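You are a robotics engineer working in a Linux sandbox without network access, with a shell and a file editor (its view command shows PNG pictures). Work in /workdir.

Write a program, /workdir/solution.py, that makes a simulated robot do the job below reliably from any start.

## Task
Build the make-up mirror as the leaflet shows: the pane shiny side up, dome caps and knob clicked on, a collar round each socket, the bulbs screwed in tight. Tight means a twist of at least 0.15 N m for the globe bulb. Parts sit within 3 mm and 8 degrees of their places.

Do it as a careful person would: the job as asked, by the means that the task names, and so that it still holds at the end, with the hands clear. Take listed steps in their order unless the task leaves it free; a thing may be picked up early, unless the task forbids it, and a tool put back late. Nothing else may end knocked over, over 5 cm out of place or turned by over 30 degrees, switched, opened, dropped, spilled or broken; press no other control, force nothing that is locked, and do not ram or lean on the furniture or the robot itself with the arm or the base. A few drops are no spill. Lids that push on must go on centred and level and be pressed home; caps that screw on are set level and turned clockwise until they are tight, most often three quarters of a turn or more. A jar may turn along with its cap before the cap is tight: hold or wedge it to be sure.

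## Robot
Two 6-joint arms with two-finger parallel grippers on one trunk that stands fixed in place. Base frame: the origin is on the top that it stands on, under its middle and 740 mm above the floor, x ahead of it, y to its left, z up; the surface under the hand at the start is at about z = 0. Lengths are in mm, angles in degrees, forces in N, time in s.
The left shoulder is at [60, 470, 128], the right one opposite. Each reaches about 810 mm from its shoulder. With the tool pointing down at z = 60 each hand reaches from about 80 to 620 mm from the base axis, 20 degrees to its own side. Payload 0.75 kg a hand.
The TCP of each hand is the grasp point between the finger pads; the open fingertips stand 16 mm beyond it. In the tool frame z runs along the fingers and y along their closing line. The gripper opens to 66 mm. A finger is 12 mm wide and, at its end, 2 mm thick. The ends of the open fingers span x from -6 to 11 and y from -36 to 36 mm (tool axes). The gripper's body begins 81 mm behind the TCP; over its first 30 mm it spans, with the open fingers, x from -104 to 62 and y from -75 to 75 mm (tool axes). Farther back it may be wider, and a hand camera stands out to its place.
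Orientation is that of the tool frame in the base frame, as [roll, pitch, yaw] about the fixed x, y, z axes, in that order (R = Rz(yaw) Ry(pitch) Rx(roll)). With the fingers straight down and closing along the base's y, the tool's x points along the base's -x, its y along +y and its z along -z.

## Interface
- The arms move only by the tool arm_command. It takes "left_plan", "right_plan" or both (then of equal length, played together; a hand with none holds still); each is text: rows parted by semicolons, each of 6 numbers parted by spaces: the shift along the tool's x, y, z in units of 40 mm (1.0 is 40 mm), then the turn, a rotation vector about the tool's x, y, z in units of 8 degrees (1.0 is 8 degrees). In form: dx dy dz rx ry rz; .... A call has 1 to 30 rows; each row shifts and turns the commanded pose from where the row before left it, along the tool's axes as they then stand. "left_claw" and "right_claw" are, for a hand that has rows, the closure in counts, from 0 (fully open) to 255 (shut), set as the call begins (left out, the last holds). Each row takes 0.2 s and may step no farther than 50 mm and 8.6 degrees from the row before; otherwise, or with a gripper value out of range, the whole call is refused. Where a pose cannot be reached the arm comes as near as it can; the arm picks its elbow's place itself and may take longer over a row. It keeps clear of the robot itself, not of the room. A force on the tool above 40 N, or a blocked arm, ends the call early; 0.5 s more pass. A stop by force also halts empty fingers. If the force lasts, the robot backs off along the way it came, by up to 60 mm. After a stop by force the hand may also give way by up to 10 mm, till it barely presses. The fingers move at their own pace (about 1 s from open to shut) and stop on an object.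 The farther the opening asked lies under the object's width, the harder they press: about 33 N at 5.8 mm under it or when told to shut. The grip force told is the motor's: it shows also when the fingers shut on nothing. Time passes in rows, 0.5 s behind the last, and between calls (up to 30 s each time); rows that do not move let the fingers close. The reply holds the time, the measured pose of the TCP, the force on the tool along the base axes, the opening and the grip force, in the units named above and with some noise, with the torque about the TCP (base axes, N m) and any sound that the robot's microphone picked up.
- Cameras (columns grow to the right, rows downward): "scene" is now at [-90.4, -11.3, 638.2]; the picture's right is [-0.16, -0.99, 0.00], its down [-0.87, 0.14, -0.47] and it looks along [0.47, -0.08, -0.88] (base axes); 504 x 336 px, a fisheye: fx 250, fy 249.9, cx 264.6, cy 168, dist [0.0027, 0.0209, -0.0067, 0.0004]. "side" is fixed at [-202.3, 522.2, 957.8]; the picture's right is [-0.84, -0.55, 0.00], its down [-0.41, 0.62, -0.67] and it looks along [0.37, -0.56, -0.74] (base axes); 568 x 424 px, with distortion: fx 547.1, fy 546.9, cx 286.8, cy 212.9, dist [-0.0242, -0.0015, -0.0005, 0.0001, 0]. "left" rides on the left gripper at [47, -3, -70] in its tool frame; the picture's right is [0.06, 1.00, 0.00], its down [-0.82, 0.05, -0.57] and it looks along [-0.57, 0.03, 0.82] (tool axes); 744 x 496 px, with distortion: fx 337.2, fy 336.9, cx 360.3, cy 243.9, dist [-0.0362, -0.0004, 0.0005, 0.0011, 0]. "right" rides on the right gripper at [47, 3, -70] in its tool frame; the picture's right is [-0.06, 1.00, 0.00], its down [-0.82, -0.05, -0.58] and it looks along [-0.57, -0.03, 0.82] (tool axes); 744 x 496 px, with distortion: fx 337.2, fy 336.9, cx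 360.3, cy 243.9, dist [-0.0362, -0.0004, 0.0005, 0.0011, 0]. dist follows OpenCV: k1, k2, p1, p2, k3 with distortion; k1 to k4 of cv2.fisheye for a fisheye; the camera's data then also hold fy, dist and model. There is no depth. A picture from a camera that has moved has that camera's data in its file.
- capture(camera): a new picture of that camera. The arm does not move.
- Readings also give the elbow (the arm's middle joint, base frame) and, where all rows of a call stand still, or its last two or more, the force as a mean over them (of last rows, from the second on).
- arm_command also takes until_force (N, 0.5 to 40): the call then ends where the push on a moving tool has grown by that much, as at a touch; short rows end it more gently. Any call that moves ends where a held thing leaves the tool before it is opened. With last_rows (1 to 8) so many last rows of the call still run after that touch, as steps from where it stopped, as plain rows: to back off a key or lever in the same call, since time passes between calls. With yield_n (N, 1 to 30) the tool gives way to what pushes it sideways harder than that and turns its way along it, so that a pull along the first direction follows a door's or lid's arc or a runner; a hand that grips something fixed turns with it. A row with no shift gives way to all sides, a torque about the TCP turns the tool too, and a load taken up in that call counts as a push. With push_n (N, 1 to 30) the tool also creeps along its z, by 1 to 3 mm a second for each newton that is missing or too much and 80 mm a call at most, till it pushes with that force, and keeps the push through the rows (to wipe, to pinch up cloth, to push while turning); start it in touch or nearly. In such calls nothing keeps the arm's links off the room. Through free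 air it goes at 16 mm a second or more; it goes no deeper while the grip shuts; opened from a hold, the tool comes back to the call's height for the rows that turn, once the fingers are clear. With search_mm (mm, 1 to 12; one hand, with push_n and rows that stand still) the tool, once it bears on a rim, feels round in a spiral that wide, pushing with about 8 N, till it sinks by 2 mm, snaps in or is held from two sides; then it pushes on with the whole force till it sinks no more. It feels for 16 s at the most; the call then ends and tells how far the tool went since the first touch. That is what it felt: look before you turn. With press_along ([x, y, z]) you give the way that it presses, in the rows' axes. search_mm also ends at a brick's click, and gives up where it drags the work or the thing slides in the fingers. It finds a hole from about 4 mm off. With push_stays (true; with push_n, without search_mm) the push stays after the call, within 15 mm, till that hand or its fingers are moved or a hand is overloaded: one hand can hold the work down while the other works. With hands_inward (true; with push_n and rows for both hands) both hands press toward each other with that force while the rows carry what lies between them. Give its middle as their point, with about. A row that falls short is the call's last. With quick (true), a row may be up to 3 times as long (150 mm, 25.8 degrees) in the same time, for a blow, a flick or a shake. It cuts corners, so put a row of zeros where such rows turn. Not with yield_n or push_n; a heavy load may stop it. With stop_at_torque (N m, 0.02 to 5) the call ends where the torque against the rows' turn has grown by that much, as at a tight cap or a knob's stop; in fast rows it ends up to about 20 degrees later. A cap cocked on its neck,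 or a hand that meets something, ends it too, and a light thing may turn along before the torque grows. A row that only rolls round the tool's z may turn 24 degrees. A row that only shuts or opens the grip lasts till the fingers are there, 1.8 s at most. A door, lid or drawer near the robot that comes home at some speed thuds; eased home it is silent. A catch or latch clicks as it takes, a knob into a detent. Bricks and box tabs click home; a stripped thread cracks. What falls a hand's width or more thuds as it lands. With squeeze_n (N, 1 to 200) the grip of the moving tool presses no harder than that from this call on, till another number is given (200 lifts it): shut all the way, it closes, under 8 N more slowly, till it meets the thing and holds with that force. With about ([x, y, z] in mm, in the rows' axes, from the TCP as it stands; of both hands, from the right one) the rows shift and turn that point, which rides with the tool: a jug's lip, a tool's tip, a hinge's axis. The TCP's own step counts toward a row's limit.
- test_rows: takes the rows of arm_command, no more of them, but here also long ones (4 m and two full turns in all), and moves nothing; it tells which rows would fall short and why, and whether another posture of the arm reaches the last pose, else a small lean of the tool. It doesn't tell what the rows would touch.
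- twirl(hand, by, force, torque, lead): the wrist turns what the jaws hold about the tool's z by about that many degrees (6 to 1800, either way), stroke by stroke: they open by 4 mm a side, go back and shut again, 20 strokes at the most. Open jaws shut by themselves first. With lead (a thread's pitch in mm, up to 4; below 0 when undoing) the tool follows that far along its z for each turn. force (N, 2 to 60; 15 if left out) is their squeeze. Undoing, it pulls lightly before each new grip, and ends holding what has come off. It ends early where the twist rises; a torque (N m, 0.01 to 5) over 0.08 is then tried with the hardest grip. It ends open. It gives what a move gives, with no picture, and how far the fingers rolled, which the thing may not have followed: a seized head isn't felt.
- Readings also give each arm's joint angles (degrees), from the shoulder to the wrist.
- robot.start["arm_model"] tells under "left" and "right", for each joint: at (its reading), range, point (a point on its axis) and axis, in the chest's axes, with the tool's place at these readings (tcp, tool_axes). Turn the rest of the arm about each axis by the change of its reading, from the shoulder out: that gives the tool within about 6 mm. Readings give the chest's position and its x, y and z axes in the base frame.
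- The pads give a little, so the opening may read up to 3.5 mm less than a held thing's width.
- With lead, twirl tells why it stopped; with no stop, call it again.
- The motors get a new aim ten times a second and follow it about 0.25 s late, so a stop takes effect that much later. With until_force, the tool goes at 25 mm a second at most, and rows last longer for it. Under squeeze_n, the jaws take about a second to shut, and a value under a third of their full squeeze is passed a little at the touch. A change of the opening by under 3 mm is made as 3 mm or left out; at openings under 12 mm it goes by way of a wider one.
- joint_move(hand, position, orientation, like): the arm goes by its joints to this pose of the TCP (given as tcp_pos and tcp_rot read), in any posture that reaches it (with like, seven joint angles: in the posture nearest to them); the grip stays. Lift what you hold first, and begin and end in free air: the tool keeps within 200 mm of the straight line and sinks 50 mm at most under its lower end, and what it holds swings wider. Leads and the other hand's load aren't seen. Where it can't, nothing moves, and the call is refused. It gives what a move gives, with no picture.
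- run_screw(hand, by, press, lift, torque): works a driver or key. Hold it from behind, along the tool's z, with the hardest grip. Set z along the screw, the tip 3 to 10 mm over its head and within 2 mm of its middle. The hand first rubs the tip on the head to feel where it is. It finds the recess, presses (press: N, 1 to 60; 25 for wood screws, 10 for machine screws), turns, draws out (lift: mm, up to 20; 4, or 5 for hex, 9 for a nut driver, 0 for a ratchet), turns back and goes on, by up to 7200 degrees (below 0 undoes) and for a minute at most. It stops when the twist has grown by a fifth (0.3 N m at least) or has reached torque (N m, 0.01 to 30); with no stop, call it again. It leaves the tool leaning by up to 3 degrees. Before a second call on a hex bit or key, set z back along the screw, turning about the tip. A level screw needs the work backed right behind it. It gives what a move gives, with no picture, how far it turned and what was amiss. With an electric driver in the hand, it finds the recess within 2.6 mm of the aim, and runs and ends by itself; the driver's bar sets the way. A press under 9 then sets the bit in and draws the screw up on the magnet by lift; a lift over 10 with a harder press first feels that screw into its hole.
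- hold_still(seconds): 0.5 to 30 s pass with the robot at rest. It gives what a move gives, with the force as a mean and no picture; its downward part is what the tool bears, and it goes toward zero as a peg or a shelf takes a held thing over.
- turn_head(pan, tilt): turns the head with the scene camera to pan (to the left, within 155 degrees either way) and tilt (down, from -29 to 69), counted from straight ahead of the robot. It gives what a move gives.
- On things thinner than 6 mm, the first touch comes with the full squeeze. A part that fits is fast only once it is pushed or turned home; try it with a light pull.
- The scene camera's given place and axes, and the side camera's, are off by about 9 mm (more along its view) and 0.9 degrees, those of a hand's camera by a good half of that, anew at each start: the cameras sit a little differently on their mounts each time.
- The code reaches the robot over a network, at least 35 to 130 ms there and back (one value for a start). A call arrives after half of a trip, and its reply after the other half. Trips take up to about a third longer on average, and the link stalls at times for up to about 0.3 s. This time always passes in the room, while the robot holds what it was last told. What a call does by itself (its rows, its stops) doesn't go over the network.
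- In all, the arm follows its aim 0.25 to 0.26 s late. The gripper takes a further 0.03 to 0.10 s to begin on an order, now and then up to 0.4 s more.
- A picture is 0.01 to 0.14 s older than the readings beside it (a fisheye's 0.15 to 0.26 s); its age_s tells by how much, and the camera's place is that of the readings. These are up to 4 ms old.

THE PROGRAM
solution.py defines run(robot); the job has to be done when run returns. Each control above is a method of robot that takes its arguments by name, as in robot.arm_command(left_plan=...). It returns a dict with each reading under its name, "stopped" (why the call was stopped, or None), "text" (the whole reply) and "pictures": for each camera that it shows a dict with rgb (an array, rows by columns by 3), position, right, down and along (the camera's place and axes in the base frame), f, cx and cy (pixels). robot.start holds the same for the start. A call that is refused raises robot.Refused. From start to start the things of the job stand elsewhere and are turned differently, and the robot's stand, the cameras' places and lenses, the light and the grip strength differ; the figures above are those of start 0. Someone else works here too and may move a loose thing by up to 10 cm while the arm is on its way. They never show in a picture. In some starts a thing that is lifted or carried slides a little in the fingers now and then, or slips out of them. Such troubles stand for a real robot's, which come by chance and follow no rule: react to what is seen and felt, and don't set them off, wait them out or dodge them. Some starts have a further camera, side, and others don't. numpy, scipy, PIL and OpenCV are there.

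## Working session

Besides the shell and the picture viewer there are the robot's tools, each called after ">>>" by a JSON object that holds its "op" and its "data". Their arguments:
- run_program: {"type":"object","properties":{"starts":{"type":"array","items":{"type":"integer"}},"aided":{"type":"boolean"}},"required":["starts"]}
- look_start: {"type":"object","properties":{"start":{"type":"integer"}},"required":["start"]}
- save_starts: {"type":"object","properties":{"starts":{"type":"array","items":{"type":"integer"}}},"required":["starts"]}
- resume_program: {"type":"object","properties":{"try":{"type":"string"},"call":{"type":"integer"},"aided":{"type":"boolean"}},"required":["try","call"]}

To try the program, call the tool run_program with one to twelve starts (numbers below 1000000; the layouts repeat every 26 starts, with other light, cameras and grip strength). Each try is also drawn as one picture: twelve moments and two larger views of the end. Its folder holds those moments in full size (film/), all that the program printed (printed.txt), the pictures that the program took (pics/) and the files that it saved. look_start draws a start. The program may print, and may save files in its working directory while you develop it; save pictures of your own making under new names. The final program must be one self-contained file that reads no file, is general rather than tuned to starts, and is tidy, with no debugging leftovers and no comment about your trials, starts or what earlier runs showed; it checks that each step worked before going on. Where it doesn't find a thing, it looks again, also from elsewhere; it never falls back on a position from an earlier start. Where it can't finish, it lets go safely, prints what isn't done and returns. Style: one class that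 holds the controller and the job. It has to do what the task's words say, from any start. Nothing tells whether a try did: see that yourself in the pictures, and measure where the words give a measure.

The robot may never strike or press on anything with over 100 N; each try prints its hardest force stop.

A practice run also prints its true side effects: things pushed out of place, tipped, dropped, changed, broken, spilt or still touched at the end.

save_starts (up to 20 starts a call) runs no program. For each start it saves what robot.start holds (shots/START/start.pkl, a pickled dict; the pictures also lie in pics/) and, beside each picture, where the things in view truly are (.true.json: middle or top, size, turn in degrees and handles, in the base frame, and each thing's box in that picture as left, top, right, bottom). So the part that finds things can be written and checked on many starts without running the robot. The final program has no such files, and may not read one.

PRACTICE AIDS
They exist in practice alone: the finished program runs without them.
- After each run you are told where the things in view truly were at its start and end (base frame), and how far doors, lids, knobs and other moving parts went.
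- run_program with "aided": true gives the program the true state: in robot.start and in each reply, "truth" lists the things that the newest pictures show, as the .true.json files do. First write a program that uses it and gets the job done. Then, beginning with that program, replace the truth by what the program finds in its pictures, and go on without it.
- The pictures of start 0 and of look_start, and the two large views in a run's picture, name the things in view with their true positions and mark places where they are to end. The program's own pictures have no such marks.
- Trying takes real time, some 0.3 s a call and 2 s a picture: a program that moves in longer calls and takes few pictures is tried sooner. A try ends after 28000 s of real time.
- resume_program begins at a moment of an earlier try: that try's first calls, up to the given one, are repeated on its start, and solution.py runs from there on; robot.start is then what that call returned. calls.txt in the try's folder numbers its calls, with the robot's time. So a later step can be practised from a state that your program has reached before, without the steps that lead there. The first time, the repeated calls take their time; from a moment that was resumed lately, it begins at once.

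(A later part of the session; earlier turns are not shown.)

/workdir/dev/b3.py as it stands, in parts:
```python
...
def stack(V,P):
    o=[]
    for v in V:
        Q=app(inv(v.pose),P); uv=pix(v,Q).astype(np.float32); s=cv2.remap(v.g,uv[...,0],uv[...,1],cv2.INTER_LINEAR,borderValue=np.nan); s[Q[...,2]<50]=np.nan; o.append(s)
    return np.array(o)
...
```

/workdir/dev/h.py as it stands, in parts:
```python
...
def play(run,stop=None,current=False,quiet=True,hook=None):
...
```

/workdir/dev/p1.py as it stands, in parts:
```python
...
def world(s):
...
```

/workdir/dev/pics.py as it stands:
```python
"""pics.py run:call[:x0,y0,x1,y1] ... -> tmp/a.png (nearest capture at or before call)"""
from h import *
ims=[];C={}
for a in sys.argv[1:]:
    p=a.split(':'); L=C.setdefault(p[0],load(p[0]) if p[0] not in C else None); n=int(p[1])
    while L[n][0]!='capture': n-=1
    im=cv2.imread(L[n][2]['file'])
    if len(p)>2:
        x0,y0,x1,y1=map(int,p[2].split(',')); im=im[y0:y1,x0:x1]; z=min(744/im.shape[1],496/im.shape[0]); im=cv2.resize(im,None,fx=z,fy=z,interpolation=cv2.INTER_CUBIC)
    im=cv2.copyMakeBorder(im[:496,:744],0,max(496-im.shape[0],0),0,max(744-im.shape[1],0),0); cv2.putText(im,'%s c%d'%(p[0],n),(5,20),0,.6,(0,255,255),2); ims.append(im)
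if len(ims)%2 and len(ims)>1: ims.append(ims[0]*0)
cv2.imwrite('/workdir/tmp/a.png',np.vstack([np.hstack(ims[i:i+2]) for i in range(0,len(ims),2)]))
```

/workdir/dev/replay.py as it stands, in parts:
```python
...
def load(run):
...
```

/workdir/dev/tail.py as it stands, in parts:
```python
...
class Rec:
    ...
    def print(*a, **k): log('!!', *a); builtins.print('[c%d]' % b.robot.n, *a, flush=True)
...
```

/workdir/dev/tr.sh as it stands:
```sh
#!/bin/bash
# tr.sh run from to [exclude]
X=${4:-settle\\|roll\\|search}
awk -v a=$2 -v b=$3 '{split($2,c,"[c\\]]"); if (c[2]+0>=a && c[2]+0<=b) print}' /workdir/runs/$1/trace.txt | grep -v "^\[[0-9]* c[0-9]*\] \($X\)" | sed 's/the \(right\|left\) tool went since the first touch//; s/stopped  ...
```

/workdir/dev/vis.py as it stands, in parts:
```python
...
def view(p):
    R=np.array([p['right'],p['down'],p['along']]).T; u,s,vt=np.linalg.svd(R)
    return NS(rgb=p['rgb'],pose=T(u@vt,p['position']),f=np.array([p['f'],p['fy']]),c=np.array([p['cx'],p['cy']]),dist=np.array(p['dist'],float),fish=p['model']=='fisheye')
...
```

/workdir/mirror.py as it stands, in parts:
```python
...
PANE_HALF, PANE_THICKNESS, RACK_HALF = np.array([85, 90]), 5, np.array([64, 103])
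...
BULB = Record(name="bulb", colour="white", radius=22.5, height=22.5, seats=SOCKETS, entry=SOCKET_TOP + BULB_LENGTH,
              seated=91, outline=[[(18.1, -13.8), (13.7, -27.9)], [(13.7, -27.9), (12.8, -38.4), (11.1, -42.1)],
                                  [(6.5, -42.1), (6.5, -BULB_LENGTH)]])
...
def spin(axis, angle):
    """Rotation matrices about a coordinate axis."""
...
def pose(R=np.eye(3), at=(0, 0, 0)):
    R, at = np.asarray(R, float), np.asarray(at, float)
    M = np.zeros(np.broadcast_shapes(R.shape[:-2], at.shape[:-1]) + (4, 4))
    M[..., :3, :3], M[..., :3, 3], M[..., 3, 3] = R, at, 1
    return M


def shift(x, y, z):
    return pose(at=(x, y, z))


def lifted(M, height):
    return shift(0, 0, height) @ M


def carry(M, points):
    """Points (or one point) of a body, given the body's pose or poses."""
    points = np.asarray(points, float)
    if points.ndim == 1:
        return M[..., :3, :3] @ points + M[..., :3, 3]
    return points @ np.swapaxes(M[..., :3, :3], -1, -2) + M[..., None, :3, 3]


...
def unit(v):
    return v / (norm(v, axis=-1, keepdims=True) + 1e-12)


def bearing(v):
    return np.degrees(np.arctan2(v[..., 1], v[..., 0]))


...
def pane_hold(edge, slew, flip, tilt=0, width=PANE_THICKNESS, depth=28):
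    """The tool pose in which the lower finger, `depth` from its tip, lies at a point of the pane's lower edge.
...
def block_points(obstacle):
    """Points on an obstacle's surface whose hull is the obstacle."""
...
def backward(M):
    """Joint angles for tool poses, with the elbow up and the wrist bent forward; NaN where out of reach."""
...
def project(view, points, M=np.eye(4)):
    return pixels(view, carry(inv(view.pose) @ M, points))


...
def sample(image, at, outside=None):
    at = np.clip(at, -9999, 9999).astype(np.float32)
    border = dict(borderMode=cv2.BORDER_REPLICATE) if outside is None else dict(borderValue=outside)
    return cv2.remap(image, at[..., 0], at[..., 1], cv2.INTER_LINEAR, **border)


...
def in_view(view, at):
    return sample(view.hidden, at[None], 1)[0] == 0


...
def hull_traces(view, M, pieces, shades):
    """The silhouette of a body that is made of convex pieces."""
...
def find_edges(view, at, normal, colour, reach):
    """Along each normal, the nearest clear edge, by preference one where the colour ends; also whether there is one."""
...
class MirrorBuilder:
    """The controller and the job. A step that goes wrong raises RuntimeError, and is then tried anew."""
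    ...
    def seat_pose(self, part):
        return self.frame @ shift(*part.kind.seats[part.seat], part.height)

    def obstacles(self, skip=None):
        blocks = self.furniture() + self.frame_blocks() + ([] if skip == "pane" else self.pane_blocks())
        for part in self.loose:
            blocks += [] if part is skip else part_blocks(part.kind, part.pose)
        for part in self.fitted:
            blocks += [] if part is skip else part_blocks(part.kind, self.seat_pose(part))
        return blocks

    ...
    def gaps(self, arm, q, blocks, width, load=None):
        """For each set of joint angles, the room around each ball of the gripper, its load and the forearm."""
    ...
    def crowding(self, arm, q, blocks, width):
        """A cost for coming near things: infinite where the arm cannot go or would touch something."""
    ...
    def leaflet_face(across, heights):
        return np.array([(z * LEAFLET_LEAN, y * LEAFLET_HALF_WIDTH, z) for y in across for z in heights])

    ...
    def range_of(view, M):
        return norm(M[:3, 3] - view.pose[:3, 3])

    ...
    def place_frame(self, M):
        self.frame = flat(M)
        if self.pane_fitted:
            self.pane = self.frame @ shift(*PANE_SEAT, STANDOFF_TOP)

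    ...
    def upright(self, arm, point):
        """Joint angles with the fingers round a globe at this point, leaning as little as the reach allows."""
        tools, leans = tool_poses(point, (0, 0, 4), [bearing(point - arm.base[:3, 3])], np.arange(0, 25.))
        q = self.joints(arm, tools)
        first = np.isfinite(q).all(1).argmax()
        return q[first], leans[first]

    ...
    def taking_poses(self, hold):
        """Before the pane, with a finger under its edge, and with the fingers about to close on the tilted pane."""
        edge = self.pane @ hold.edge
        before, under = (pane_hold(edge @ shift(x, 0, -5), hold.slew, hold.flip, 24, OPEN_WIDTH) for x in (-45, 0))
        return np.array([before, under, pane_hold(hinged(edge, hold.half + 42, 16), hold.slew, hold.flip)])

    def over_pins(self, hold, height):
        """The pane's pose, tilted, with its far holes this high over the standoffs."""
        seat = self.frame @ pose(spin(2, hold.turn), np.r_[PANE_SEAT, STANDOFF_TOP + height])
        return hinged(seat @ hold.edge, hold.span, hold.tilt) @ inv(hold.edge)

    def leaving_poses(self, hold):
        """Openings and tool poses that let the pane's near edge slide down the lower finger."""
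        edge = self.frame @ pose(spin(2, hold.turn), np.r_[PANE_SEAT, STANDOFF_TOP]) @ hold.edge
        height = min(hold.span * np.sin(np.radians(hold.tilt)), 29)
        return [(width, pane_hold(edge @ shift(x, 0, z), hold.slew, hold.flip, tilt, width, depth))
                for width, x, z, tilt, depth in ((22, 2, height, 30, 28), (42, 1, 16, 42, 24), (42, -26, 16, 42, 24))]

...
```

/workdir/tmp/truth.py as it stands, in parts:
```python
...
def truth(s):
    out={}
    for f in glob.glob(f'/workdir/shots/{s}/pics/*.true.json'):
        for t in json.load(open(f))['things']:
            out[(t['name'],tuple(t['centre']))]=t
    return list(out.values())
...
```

View /workdir/tmp/a.png

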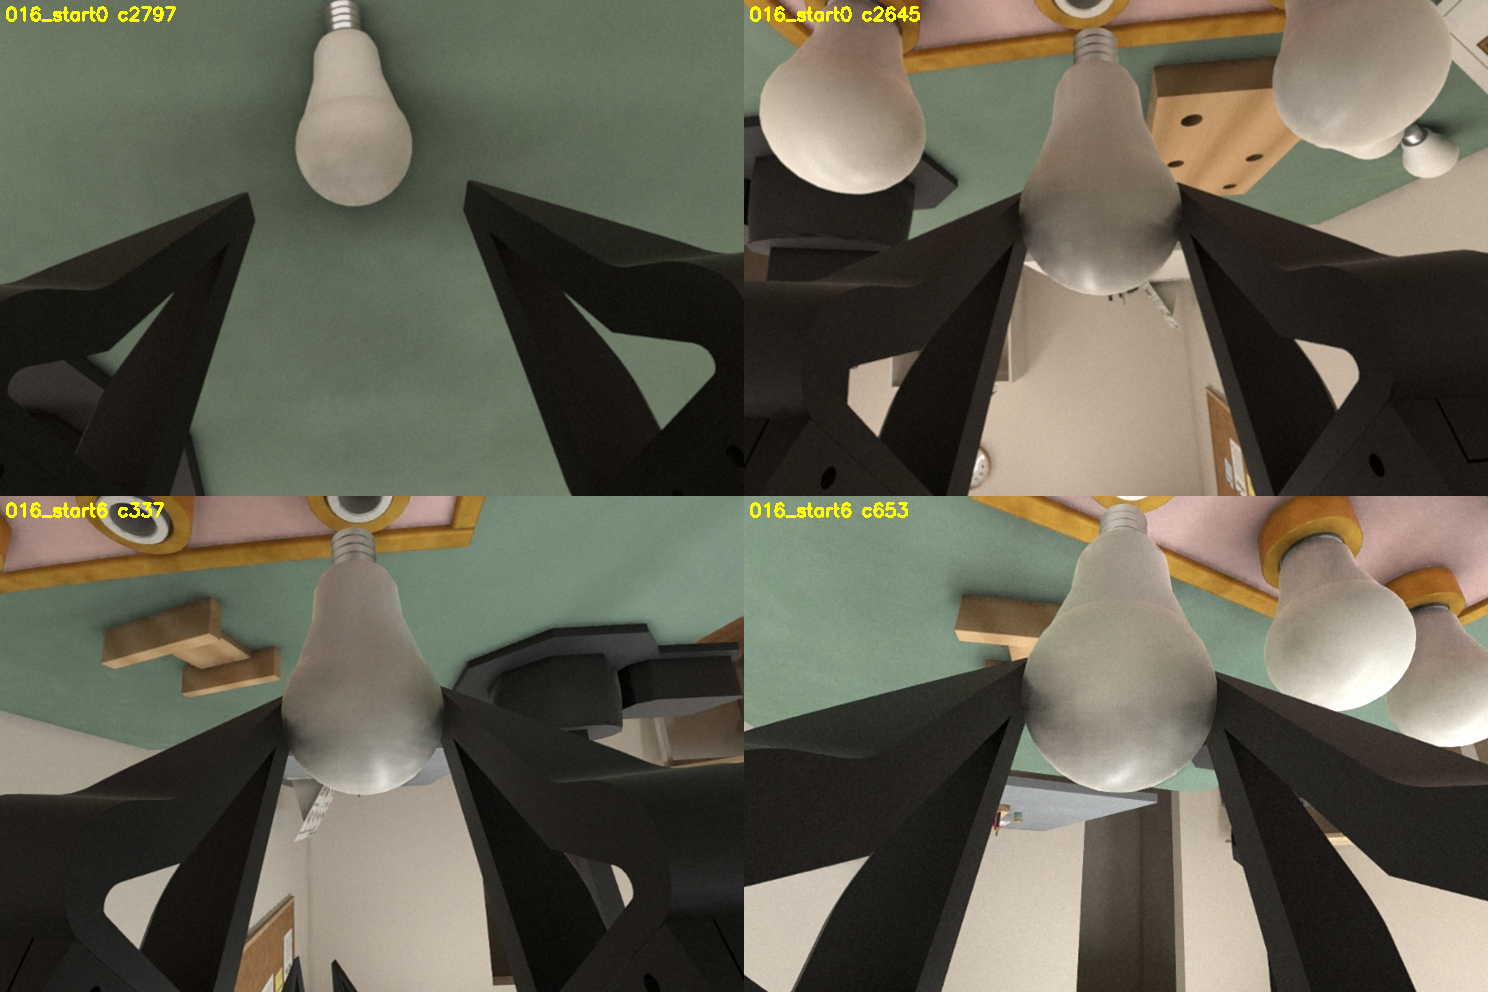

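```bash
cd /workdir; python - <<'E'
import sys; sys.path[:0]=['tmp']; from truth import truth
import collections
c=collections.Counter(t['name'] for s in range(26) for t in truth(s)); print(c)
import json,glob
d=json.load(open(glob.glob('shots/6/pics/*scene.true.json')[0])); print({k:v for k,v in d.items() if k!='things'}); print(d['things'][0])
E
cd dev; cat > q3.py <<'E'
from h import *
import pickle
ims=[]
def hook(m,box):
    f=m.MirrorBuilder.observe
    def g(s,view):
        f(s,view)
        rk=np.array([(x*64,y*103,z) for x in (-1,1) for y in (-1,1) for z in (0,24)],float)
        lf=s.leaflet_face([-1,1],[0,290])
        a=m.project(view,rk,s.rack); b=m.project(view,lf,s.leaflet)
        ok=lambda a:((a>0)&(a<(744,496))).all(1).sum()
        if ok(a)>=6 or ok(b)>=2:
            im=np.clip(view.image[...,::-1]-6,0,255).astype(np.uint8).copy()
            for pts,M in ((rk,s.rack),(lf,s.leaflet)):
              for i in range(len(pts)):
                for j in range(i):
                  if (pts[i]!=pts[j]).sum()<=(1 if len(pts)==8 else 2):
                    l=np.linspace(pts[i],pts[j],30); z=m.carry(inv(view.pose)@M,l)[:,2]
                    for u in m.project(view,l,M)[z>30]:
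                        if abs(u).max()<2000: cv2.circle(im,tuple(map(int,u)),1,(0,0,255),-1)
            ims.append(im)
    m.MirrorBuilder.observe=g
box=play('016_start6',stop=66,hook=hook); print(len(ims))
ims=ims[:4]+[ims[0]*0]*3
cv2.imwrite('/workdir/tmp/a.png',np.vstack([np.hstack(ims[:2]),np.hstack(ims[2:4])]))
E
python q3.py
```

```text
Counter({'socket collar': 156, 'dome cap': 102, 'globe bulb': 80, 'mirror frame': 26, 'mirror pane': 26, 'dimmer knob': 26})
{'time_s': 0.0}
{'name': 'mirror frame', 'centre': [345.0, 50.0, 31.0], 'size': [350.0, 260.0, 62.0], 'yaw': -90.0, 'tilt': 0, 'foot_top_z': [0.0, 62.0], 'box': [202, 144, 327, 227]}
13
```

View /workdir/tmp/a.png

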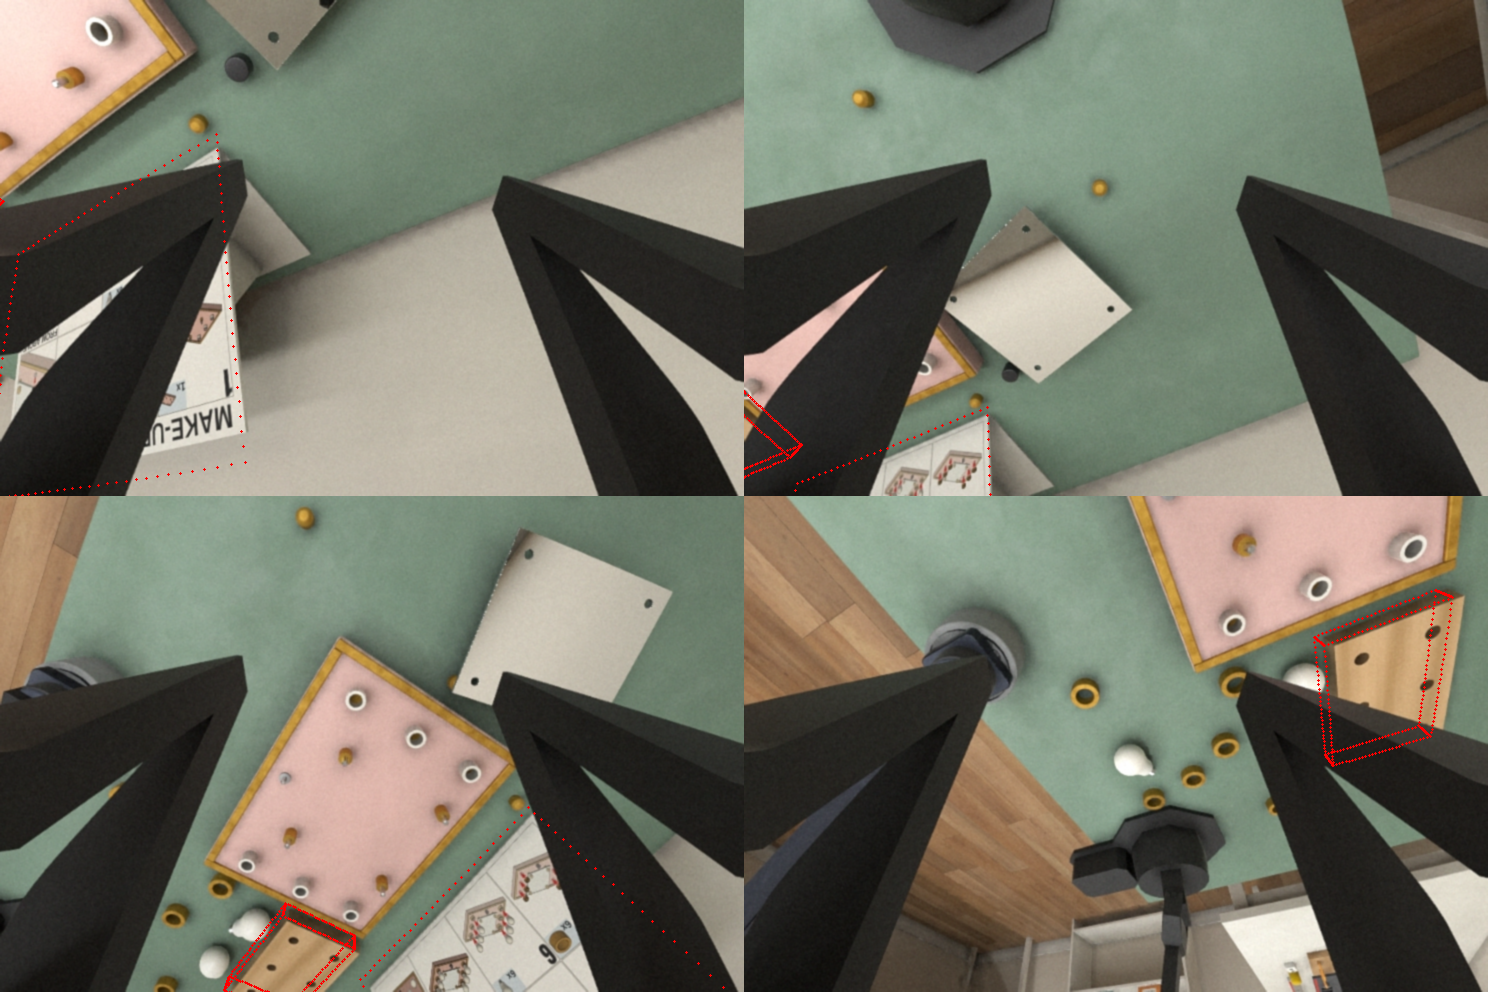

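```bash
cd /workdir/dev; cat > q4.py <<'E'
from h import *
from scipy.optimize import least_squares
for run,stop in (('016_start6',66),('016_start0',70),('016_start24',56),('016_start17',60)):
    V=[]
    def hook(m,box):
        f=m.MirrorBuilder.observe
        def g(s,view):
            f(s,view)
            rk=np.array([(x*64,y*103,z) for x in (-1,1) for y in (-1,1) for z in (0,24)],float)
            if m.in_view(view,m.project(view,rk,s.rack)).sum()>=4: V.append(view)
        m.MirrorBuilder.observe=g
    box=play(run,stop=stop,hook=hook); m=box.m; b=box.b
    p=np.array([*b.rack[:2,3],m.bearing(b.rack[:3,0]),64,103,24.]); p0=p.copy()
    P=lambda p:m.pose(m.spin(2,p[2]),(p[0],p[1],0))
    U=np.array([(x,y,z) for x in (-1,1) for y in (-1,1) for z in (0,1)],float)
    for reach in (20,14,10,6,4,2,2):
        ms=[]
        for v in V:
            M=P(p); pts,ah,aw,c=m.hull_traces(v,M,[U*p[3:]],['wood'])[0]; at=m.project(v,pts,M); fr=m.in_view(v,at)
            n=m.unit(m.project(v,ah,M)-at)@[[0,-1],[1,0]]; n*=np.sign((n*(m.project(v,aw,M)-at)).sum(1))[:,None]
            f,cl=m.find_edges(v,at[fr],n[fr],c,reach); ms.append((v,pts[fr][cl]/p[3:],f[cl],n[fr][cl]))
        res=lambda p:np.concatenate([((m.project(v,u*p[3:],P(p))-f)*n).sum(1) for v,u,f,n in ms])
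        p=least_squares(res,p,loss='cauchy',f_scale=reach/4).x
    print(run,len(V),p0,p,(abs(res(p))<1).mean())
    v=max(V,key=lambda v:m.in_view(v,m.project(v,U*p[3:],P(p))).sum()-b.range_of(v,P(p))/200)
    g=np.stack(np.meshgrid(np.arange(-120,120,.5),np.arange(-80,80,.5)),-1)[...,::-1]; g=np.concatenate([g,np.full(g.shape[:2]+(1,),p[5])],-1)
    im=m.sample(v.image,m.project(v,g,P(p))); cv2.imwrite('/workdir/tmp/r_%s.png'%run,np.clip(im[...,::-1],0,255))
    d=(im.mean(2)<.62*np.median(im[60:260,60:420].mean(2))).astype(np.uint8); n,_,st,ce=cv2.connectedComponentsWithStats(d)
    print([(round(c[1]/2-80,1),round(c[0]/2-120,1),round((s[4]/np.pi)**.5/2,1)) for s,c in zip(st,ce) if 200<s[4]<1500])
E
python q4.py
```

```text
016_start6 10 [ 428. -264.    0.   64.  103.   24.] [ 440.52 -271.32    0.71   64.74  104.56   24.45] 0.9459459459459459
[(np.float64(-37.7), np.float64(-74.3), np.float64(7.5)), (np.float64(-37.5), np.float64(-0.5), np.float64(7.4)), (np.float64(-37.4), np.float64(73.1), np.float64(7.3)), (np.float64(36.3), np.float64(-74.4), np.float64(7.7)), (np.float64(36.5), np.float64(-0.6), np.float64(7.6)), (np.float64(36.7), np.float64(73.0), np.float64(7.5))]
016_start0 5 [ 420. -452.    0.   64.  103.   24.] [ 438.46 -464.81    0.5    65.39  105.53   22.76] 0.9330543933054394
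[(np.float64(-37.2), np.float64(-74.3), np.float64(7.1)), (np.float64(-37.4), np.float64(0.0), np.float64(7.1)), (np.float64(-37.4), np.float64(74.3), np.float64(7.1)), (np.float64(37.2), np.float64(-74.2), np.float64(7.4)), (np.float64(37.0), np.float64(74.3), np.float64(7.2)), (np.float64(69.4), np.float64(-25.8), np.float64(4.2)), (np.float64(71.9), np.float64(49.6), np.float64(10.8))]
016_start24 8 [ 432. -184.   10.   64.  103.   24.] [ 438.72 -177.56   -0.59   63.71  104.17   25.85] 0.8290909090909091
[(np.float64(-36.9), np.float64(-113.9), np.float64(10.3)), (np.float64(-38.9), np.float64(-73.0), np.float64(7.3)), (np.float64(-38.9), np.float64(0.7), np.float64(7.4)), (np.float64(-38.8), np.float64(74.5), np.float64(7.5)), (np.float64(34.9), np.float64(-73.3), np.float64(7.7)), (np.float64(35.1), np.float64(0.5), np.float64(7.6)), (np.float64(35.2), np.float64(74.2), np.float64(7.5))]
016_start17 6 [ 420. -316.    5.   64.  103.   24.] [ 432.73 -317.41    0.25   65.07  104.51   23.32] 0.9368932038834952
[(np.float64(-73.8), np.float64(110.0), np.float64(9.5)), (np.float64(-37.3), np.float64(-74.3), np.float64(7.3)), (np.float64(-37.7), np.float64(73.9), np.float64(7.3)), (np.float64(37.0), np.float64(-74.4), np.float64(7.7)), (np.float64(36.8), np.float64(-0.3), np.float64(7.6)), (np.float64(36.8), np.float64(73.8), np.float64(7.4))][ WARN:0@7.495] global loadsave.cpp:1063 imwrite_ Unsupported depth image for selected encoder is fallbacked to CV_8U.
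```

```bash
cd /workdir/dev; python - <<'E'
from h import *
L=load('016_start17')
for n in list(range(137,146))+list(range(150,157)):
    r=L[n][2]; a='left' if n<147 else 'right'
    if L[n][0]!='capture': print(n,r.get(a+'_tcp_pos'),r.get(a+'_force'),r.get(a+'_gripper_width'),r.get(a+'_grasp_force'),r.get('heard'),(r.get('stopped') or '')[:60],{k:v for k,v in L[n][1].items() if 'plan' not in k and 'along' not in k})
import collections
for run in ('016_start17','016_start0','016_start6','016_start24'):
    print(run,[(n,e[2]['heard']) for n,e in enumerate(load(run)) if e[2].get('heard')])
E
python pics.py 016_start17:146:200,0,560,240 016_start17:170:200,0,560,240 016_start17:128:200,0,560,240 016_start17:136:200,0,560,300
```

```text
137 [287.8, -47.1, 80.0] [-9.2, 21.3, -2.4] 16.6 33.4 None  {}
138 [287.8, -46.6, 77.9] [5.9, -14.1, -0.7] 16.6 33.0 None  {}
139 [287.8, -46.7, 77.7] [4.6, -10.5, 7.8] 16.6 32.8 None  {'push_n': 3}
140 [287.2, -47.0, 71.0] [3.4, -6.5, 4.5] 16.6 32.2 None stopped in row 5 (left hand): it sank and bears again, or is {'push_n': 4, 'search_mm': 4}
141 [287.2, -47.1, 69.1] [-1.8, 2.8, 21.7] 16.6 33.6 None  {'push_n': 18}
142 [287.2, -47.1, 69.0] [-3.3, 8.7, 31.6] 16.6 32.5 None  {'push_n': 28}
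143 [287.2, -47.1, 69.2] [-4.7, 10.5, 8.6] 16.4 32.7 None  {'push_n': 1}
144 [291.0, -47.9, 69.4] [-5.9, 14.7, 4.8] 29.2 0.2 None  {'left_claw': 139}
145 [288.4, -48.3, 101.6] [-5.8, 10.8, -5.9] 29.6 0.1 None  {}
151 [278.7, -44.2, 98.1] [1.0, 2.3, 4.1] 38.0 0.0 None  {}
152 [278.1, -44.5, 74.8] [1.6, 2.5, 5.7] 38.0 0.1 None  {}
153 [277.7, -43.0, 74.1] [7.9, 14.1, -1.7] 38.0 0.1 None  {}
154 [278.1, -43.9, 74.4] [7.3, 14.6, 0.0] 16.6 32.7 None  {'squeeze_n': 200, 'right_claw': 255}
155 [277.2, -42.4, 127.4] [1.1, -0.2, -7.1] 16.6 32.5 None  {}
156 [276.6, -42.7, 102.1] [5.0, 9.7, -0.8] 16.6 33.3 None  {}
016_start17 [(106, 'snap'), (124, 'snap'), (166, 'snap'), (187, 'snap'), (206, 'snap')]
016_start0 [(131, 'snap'), (153, 'snap'), (171, 'snap'), (189, 'snap'), (232, 'snap')]
016_start6 [(118, 'snap'), (140, 'snap'), (159, 'snap'), (180, 'snap'), (197, 'snap')]
016_start24 [(103, 'snap'), (120, 'snap'), (136, 'snap'), (159, 'snap'), (176, 'snap')]
```

View /workdir/tmp/a.png

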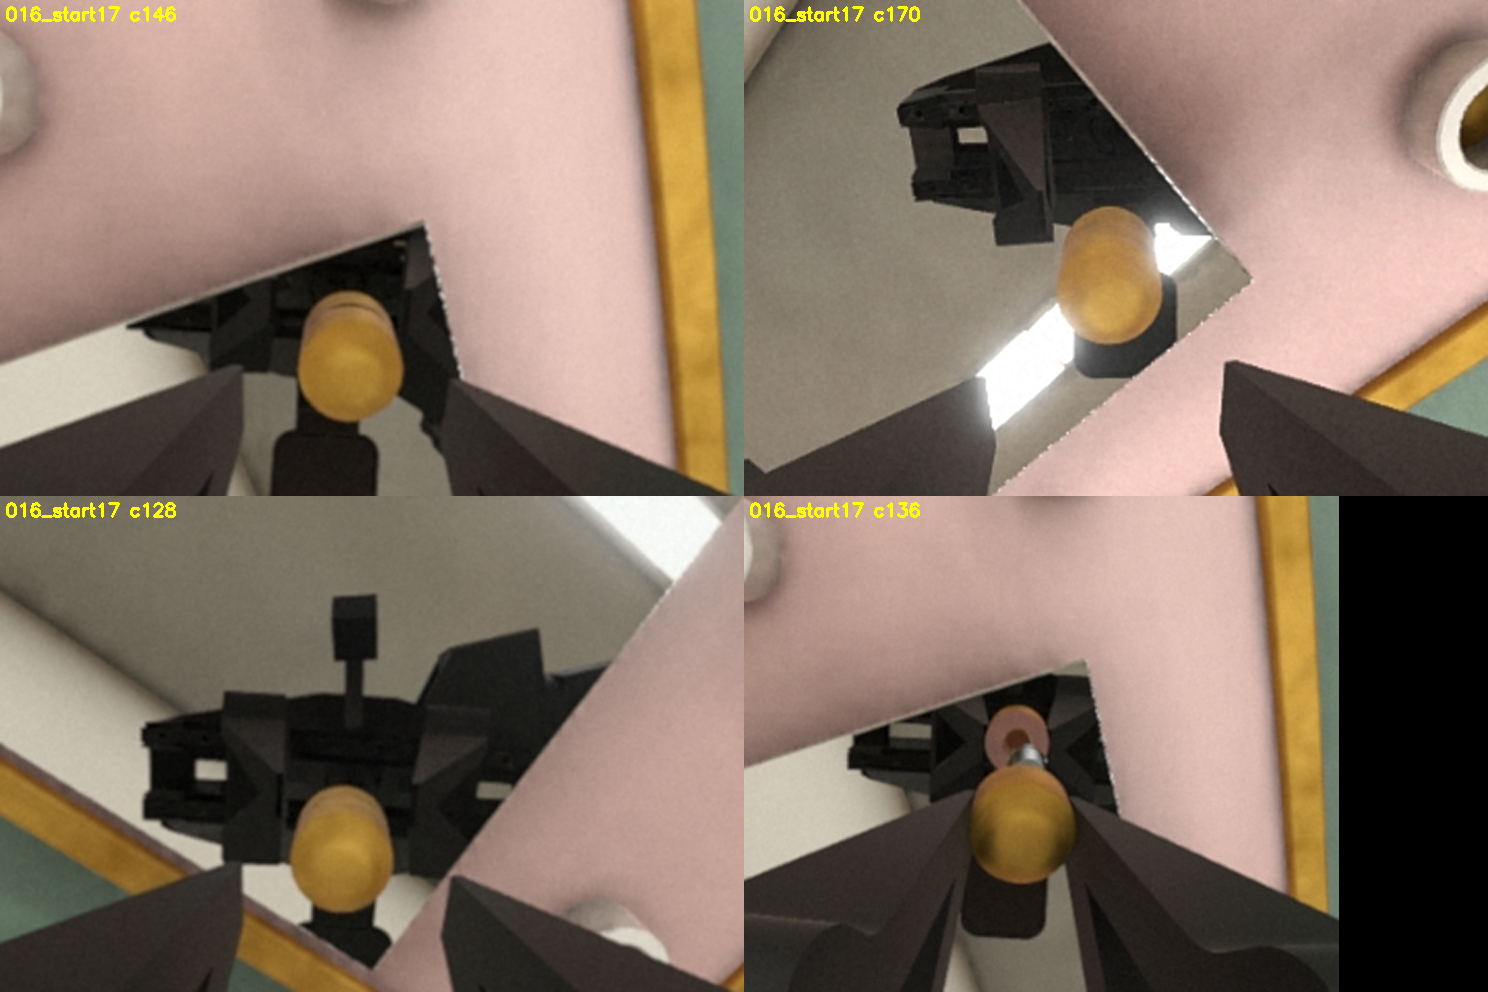

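```bash
cd /workdir
cd dev; cat > top.py <<'E'
import cv2,numpy as np
def top(m,b,extra=(),title=''):
    S=.5; im=np.full((int(900*S),int(1500*S),3),235,np.uint8); P=lambda p:np.stack([(750-p[...,1])*S,(800-p[...,0])*S],-1).round().astype(np.int32)
    for blk in b.obstacles():
        if blk[7]>1500: continue
        pts=m.block_points(blk); cv2.polylines(im,[cv2.convexHull(P(pts))],True,(0,0,0) if blk[7]<70 else (200,0,0),1)
    for k in m.KEEP_OUT: cv2.polylines(im,[cv2.convexHull(P(m.block_points(k)))],True,(0,160,255),1)
    for p in b.loose: cv2.circle(im,tuple(map(int,P(p.pose[:3,3]))),3,(0,0,255) if p.kind is m.BULB else (0,150,0),-1)
    for p in extra: cv2.drawMarker(im,tuple(map(int,P(np.asarray(p,float)))),(255,0,255),0,14,2)
    cv2.putText(im,str(title),(5,20),0,.7,(0,0,0),2); return im
def save(ims):
    if len(ims)%2: ims=ims+[ims[0]*0]
    cv2.imwrite('/workdir/tmp/a.png',np.vstack([np.hstack(ims[i:i+2]) for i in range(0,len(ims),2)]))
E
python - <<'E'
import sys; sys.argv=['x']
from p1 import *; import mirror as m; from top import *
save([top(m,world(s),title=s) for s in (11,14,2,15,13,18)])
E
```

```text
(no output)
```

View /workdir/tmp/a.png

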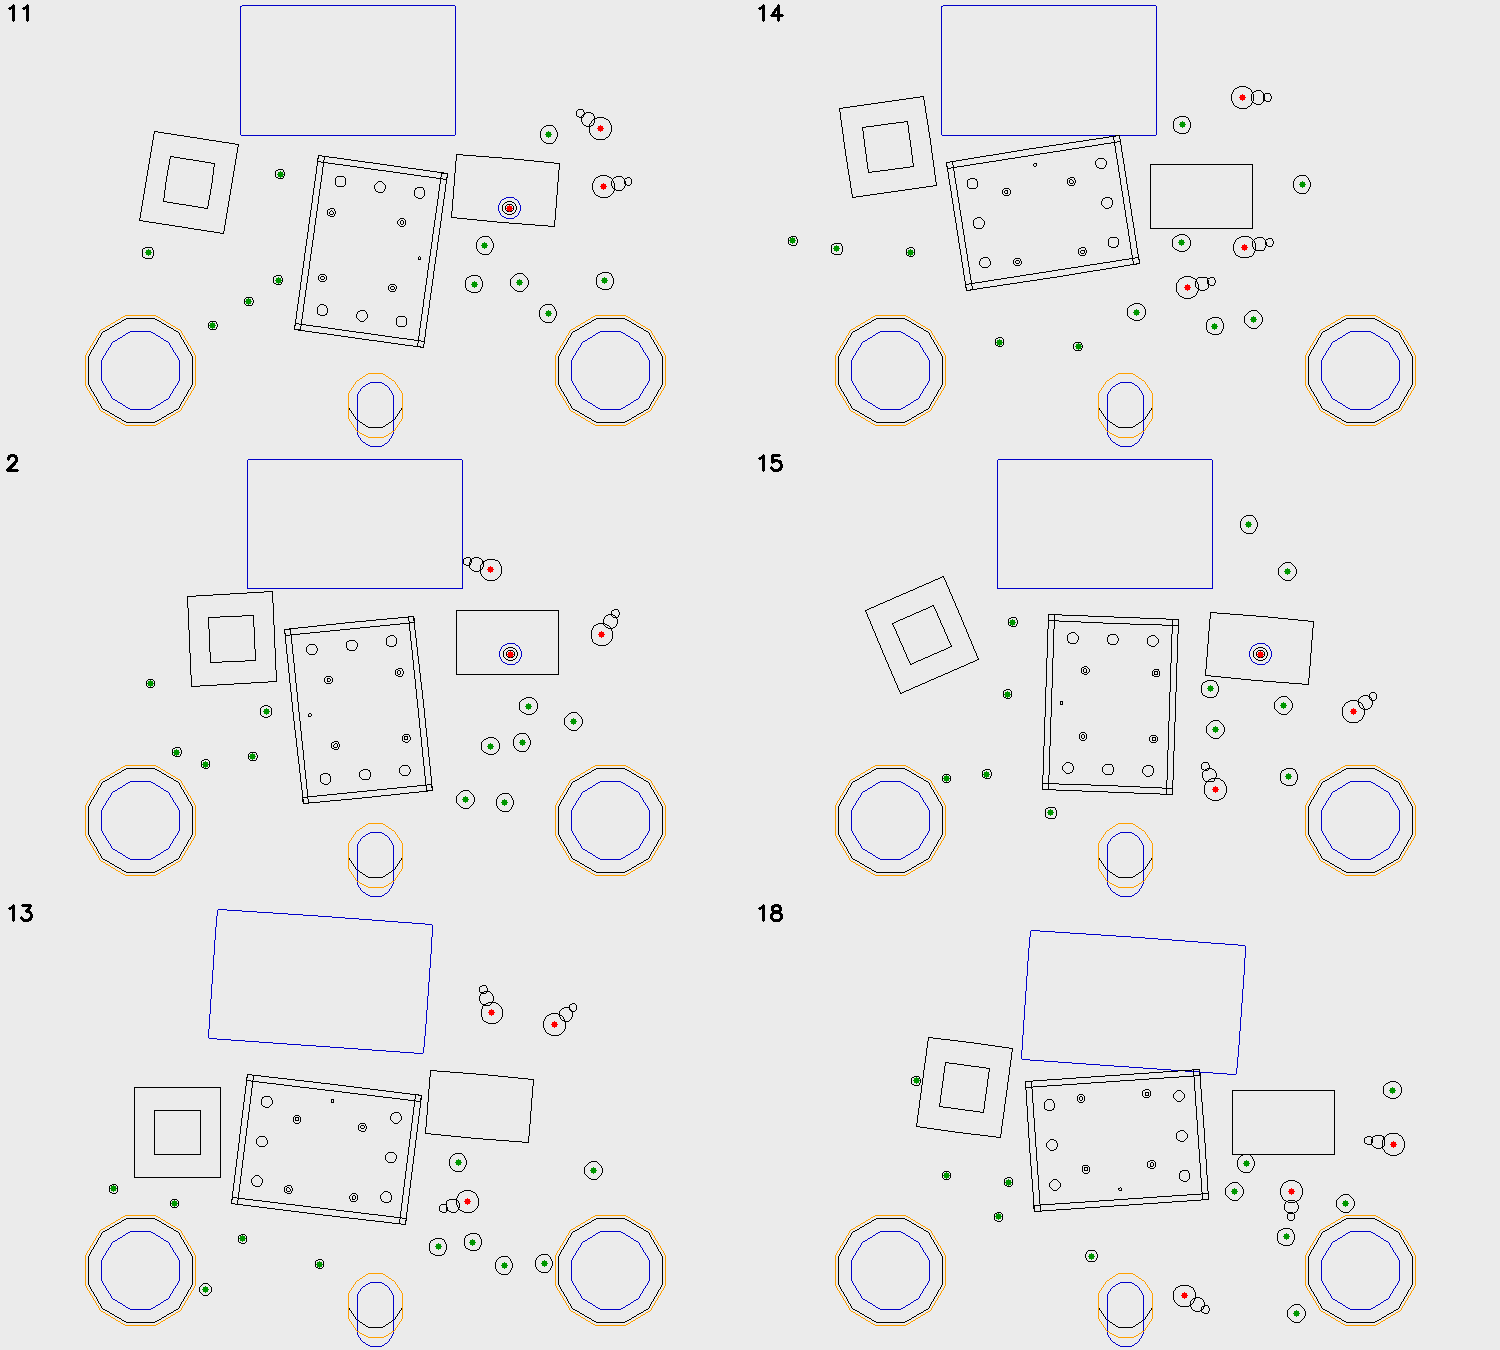

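```bash
cd /workdir/dev; cat > q5.py <<'E'
import sys; sys.argv=['x']
from p1 import *; import mirror as m, collections
def why(b,arm,tools,blocks,width,up):
    out=[]
    for t in tools:
        for tt in (t,lifted(t,up)):
            q=backward(inv(arm.base)@tt)
            if np.isnan(q).any() or q[2]<27: out.append('reach'); break
            bad=[(i) for i in range(6) if not arm.range[0,i]<q[i]<arm.range[1,i]]
            if bad: out.append('j%d'%bad[0]); break
            g=b.gaps(arm,q,blocks,width)[0]
            if not np.isfinite(b.crowding(arm,q[None],blocks,width)[0]): out.append('hit%d'%g.argmin()); break
        else: out.append('ok')
    return tuple(out)
for s in (11,14):
    b=world(s); blocks=b.obstacles(skip='pane'); arm=b.left; C=collections.Counter()
    for side,along,slew,flip in itertools.product(range(4),(0,-20,20,-38,38),range(-45,46,15),(-1,1)):
        half=PANE_HALF[side%2]; hold=Record(arm=arm,edge=pose(spin(2,90*side))@shift(-half,along,0),half=half,span=2*half-19,slew=slew,flip=flip)
        hold.grip=inv(pane_hold(hold.edge,slew,flip))
        if abs(hold.grip[0,3]-4)>45: continue
        w=why(b,arm,b.taking_poses(hold),blocks,66,30)
        if set(w)=={'ok'}:
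            for turn in 0,180:
                way=Record(**vars(hold),turn=turn,tilt=16); tool=b.over_pins(way,7)@inv(way.grip)
                C[(side,turn,flip,slew,why(b,arm,[tool],blocks,5,30)+tuple(why(b,arm,[t],blocks,w_,15)[0] for w_,t in b.leaving_poses(way)))]+=1
    print(s); [print('  ',k,v) for k,v in sorted(C.items())]
b=world(2); b.pane_fitted=True; b.place_frame(b.frame); b.loose=[]
for seat in range(6):
    part=Record(kind=BULB,seat=seat,height=99); rolls=np.arange(-160,161,10)
    for arm in b.arms:
        q,lean=b.upright(arm,b.seat_pose(part)[:3,3]); q=np.c_[np.tile(q[:5],(len(rolls),1)),rolls]
        print(seat,arm.name,b.seat_pose(part)[:2,3],lean,q[0],''.join('.' if np.isfinite(c) else 'x' for c in b.crowding(arm,q,b.obstacles(skip=part),58)))
E
python q5.py
```

```text
11
   (0, 0, -1, -15, ('j0', 'j0', 'j0', 'j0')) 4
   (0, 0, -1, 0, ('j0', 'j0', 'j0', 'j0')) 5
   (0, 0, -1, 15, ('j0', 'j0', 'j0', 'j0')) 4
   (0, 0, -1, 30, ('j0', 'j0', 'j0', 'j0')) 3
   (0, 0, 1, -15, ('j0', 'j0', 'j0', 'j0')) 4
   (0, 0, 1, 0, ('j0', 'j0', 'j0', 'j0')) 5
   (0, 0, 1, 15, ('j0', 'j0', 'j0', 'j0')) 4
   (0, 0, 1, 30, ('j0', 'j0', 'j0', 'j0')) 3
   (0, 180, -1, -15, ('reach', 'reach', 'reach', 'reach')) 4
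   (0, 180, -1, 0, ('reach', 'reach', 'reach', 'reach')) 5
   (0, 180, -1, 15, ('reach', 'reach', 'reach', 'reach')) 4
   (0, 180, -1, 30, ('reach', 'j1', 'ok', 'reach')) 1
   (0, 180, -1, 30, ('reach', 'ok', 'ok', 'ok')) 1
   (0, 180, -1, 30, ('reach', 'reach', 'ok', 'reach')) 1
   (0, 180, 1, -15, ('reach', 'reach', 'reach', 'reach')) 4
   (0, 180, 1, 0, ('reach', 'reach', 'reach', 'reach')) 5
   (0, 180, 1, 15, ('reach', 'reach', 'reach', 'reach')) 4
   (0, 180, 1, 30, ('j1', 'ok', 'ok', 'hit14')) 1
   (0, 180, 1, 30, ('reach', 'ok', 'ok', 'ok')) 1
   (0, 180, 1, 30, ('reach', 'reach', 'ok', 'reach')) 1
   (1, 0, 1, 30, ('reach', 'reach', 'reach', 'reach')) 3
   (1, 180, 1, 30, ('ok', 'j3', 'j3', 'j3')) 1
   (1, 180, 1, 30, ('ok', 'ok', 'j3', 'j4')) 1
   (1, 180, 1, 30, ('ok', 'ok', 'j4', 'ok')) 1
   (2, 0, -1, -30, ('reach', 'reach', 'reach', 'reach')) 3
   (2, 0, -1, -15, ('reach', 'reach', 'reach', 'reach')) 4
   (2, 0, -1, 0, ('reach', 'reach', 'reach', 'reach')) 3
   (2, 0, -1, 15, ('reach', 'reach', 'reach', 'reach')) 1
   (2, 0, 1, -30, ('reach', 'reach', 'reach', 'reach')) 3
   (2, 0, 1, -15, ('reach', 'reach', 'reach', 'reach')) 4
   (2, 0, 1, 0, ('reach', 'reach', 'reach', 'reach')) 2
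   (2, 180, -1, -30, ('j0', 'j0', 'j0', 'j0')) 3
   (2, 180, -1, -15, ('j0', 'j0', 'j0', 'j0')) 4
   (2, 180, -1, 0, ('j0', 'j0', 'j0', 'j0')) 3
   (2, 180, -1, 15, ('j0', 'j0', 'j0', 'j0')) 1
   (2, 180, 1, -30, ('j0', 'j0', 'j0', 'j0')) 3
   (2, 180, 1, -15, ('j0', 'j0', 'j0', 'j0')) 4
   (2, 180, 1, 0, ('j0', 'j0', 'j0', 'j0')) 2
14
   (0, 0, -1, -15, ('reach', 'reach', 'j4', 'reach')) 3
   (0, 0, -1, -15, ('reach', 'reach', 'reach', 'reach')) 1
   (0, 0, -1, 0, ('reach', 'reach', 'reach', 'reach')) 5
   (0, 0, -1, 15, ('reach', 'reach', 'reach', 'reach')) 4
   (0, 0, -1, 30, ('reach', 'reach', 'reach', 'reach')) 3
   (0, 0, 1, -15, ('reach', 'reach', 'j4', 'reach')) 3
   (0, 0, 1, -15, ('reach', 'reach', 'reach', 'reach')) 1
   (0, 0, 1, 0, ('reach', 'reach', 'reach', 'reach')) 5
   (0, 0, 1, 15, ('reach', 'reach', 'reach', 'reach')) 4
   (0, 0, 1, 30, ('reach', 'reach', 'reach', 'reach')) 3
   (0, 180, -1, -15, ('ok', 'ok', 'ok', 'ok')) 4
   (0, 180, -1, 0, ('ok', 'ok', 'ok', 'ok')) 5
   (0, 180, -1, 15, ('ok', 'ok', 'ok', 'ok')) 4
   (0, 180, -1, 30, ('hit25', 'ok', 'j3', 'ok')) 1
   (0, 180, -1, 30, ('j2', 'j3', 'j3', 'j3')) 1
   (0, 180, -1, 30, ('ok', 'ok', 'ok', 'ok')) 1
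   (0, 180, 1, -15, ('ok', 'ok', 'ok', 'ok')) 4
   (0, 180, 1, 0, ('ok', 'ok', 'ok', 'ok')) 5
   (0, 180, 1, 15, ('ok', 'ok', 'ok', 'ok')) 4
   (0, 180, 1, 30, ('hit16', 'ok', 'j3', 'j3')) 1
   (0, 180, 1, 30, ('hit16', 'ok', 'j3', 'ok')) 1
   (0, 180, 1, 30, ('j2', 'j3', 'j3', 'j3')) 1
   (1, 0, -1, -30, ('reach', 'reach', 'reach', 'reach')) 3
   (1, 0, -1, 15, ('j4', 'ok', 'ok', 'ok')) 1
   (1, 0, -1, 30, ('hit31', 'ok', 'ok', 'ok')) 2
   (1, 0, 1, -30, ('reach', 'reach', 'reach', 'reach')) 3
   (1, 0, 1, 15, ('j4', 'ok', 'ok', 'ok')) 1
   (1, 180, -1, -30, ('j0', 'j0', 'ok', 'j0')) 1
   (1, 180, -1, -30, ('j0', 'ok', 'ok', 'j0')) 1
   (1, 180, -1, -30, ('j0', 'ok', 'ok', 'ok')) 1
   (1, 180, -1, 15, ('j0', 'j0', 'j0', 'j0')) 1
   (1, 180, -1, 30, ('j0', 'j0', 'j0', 'j0')) 1
   (1, 180, -1, 30, ('j0', 'j0', 'ok', 'j0')) 1
   (1, 180, 1, -30, ('j0', 'j0', 'ok', 'j0')) 3
   (1, 180, 1, 15, ('j0', 'j0', 'j0', 'j0')) 1
0 left [418.7 -32. ] 12.0 [ -54.5   53.9   28.1    0.    86.  -160. ] .................................
0 right [418.7 -32. ] 0.0 [  50.7   49.7   35.3    0.    95.  -160. ] .................................
1 left [410.3  47.6] 0.0 [ -50.3   43.2   47.4    0.    89.4 -160. ] .................................
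1 right [410.3  47.6] 14.0 [  55.9   54.5   27.3   -0.    84.2 -160. ] .................................
2 left [401.9 127.2] 0.0 [ -45.1   27.4   74.9    0.    77.7 -160. ] .................................
2 right [401.9 127.2] 0.0 [  nan   nan   nan   nan   nan -160.] xxxxxxxxxxxxxxxxxxxxxxxxxxxxxxxxx
3 left [160.1 -59.2] 0.0 [  nan   nan   nan   nan   nan -160.] xxxxxxxxxxxxxxxxxxxxxxxxxxxxxxxxx
3 right [160.1 -59.2] 0.0 [  nan   nan   nan   nan   nan -160.] xxxxxxxxxxxxxxxxxxxxxxxxxxxxxxxxx
4 left [151.7  20.4] 0.0 [  nan   nan   nan   nan   nan -160.] xxxxxxxxxxxxxxxxxxxxxxxxxxxxxxxxx
4 right [151.7  20.4] 0.0 [  nan   nan   nan   nan   nan -160.] xxxxxxxxxxxxxxxxxxxxxxxxxxxxxxxxx
5 left [143.3 100. ] 0.0 [  nan   nan   nan   nan   nan -160.] xxxxxxxxxxxxxxxxxxxxxxxxxxxxxxxxx
5 right [143.3 100. ] 0.0 [  nan   nan   nan   nan   nan -160.] xxxxxxxxxxxxxxxxxxxxxxxxxxxxxxxxx
```

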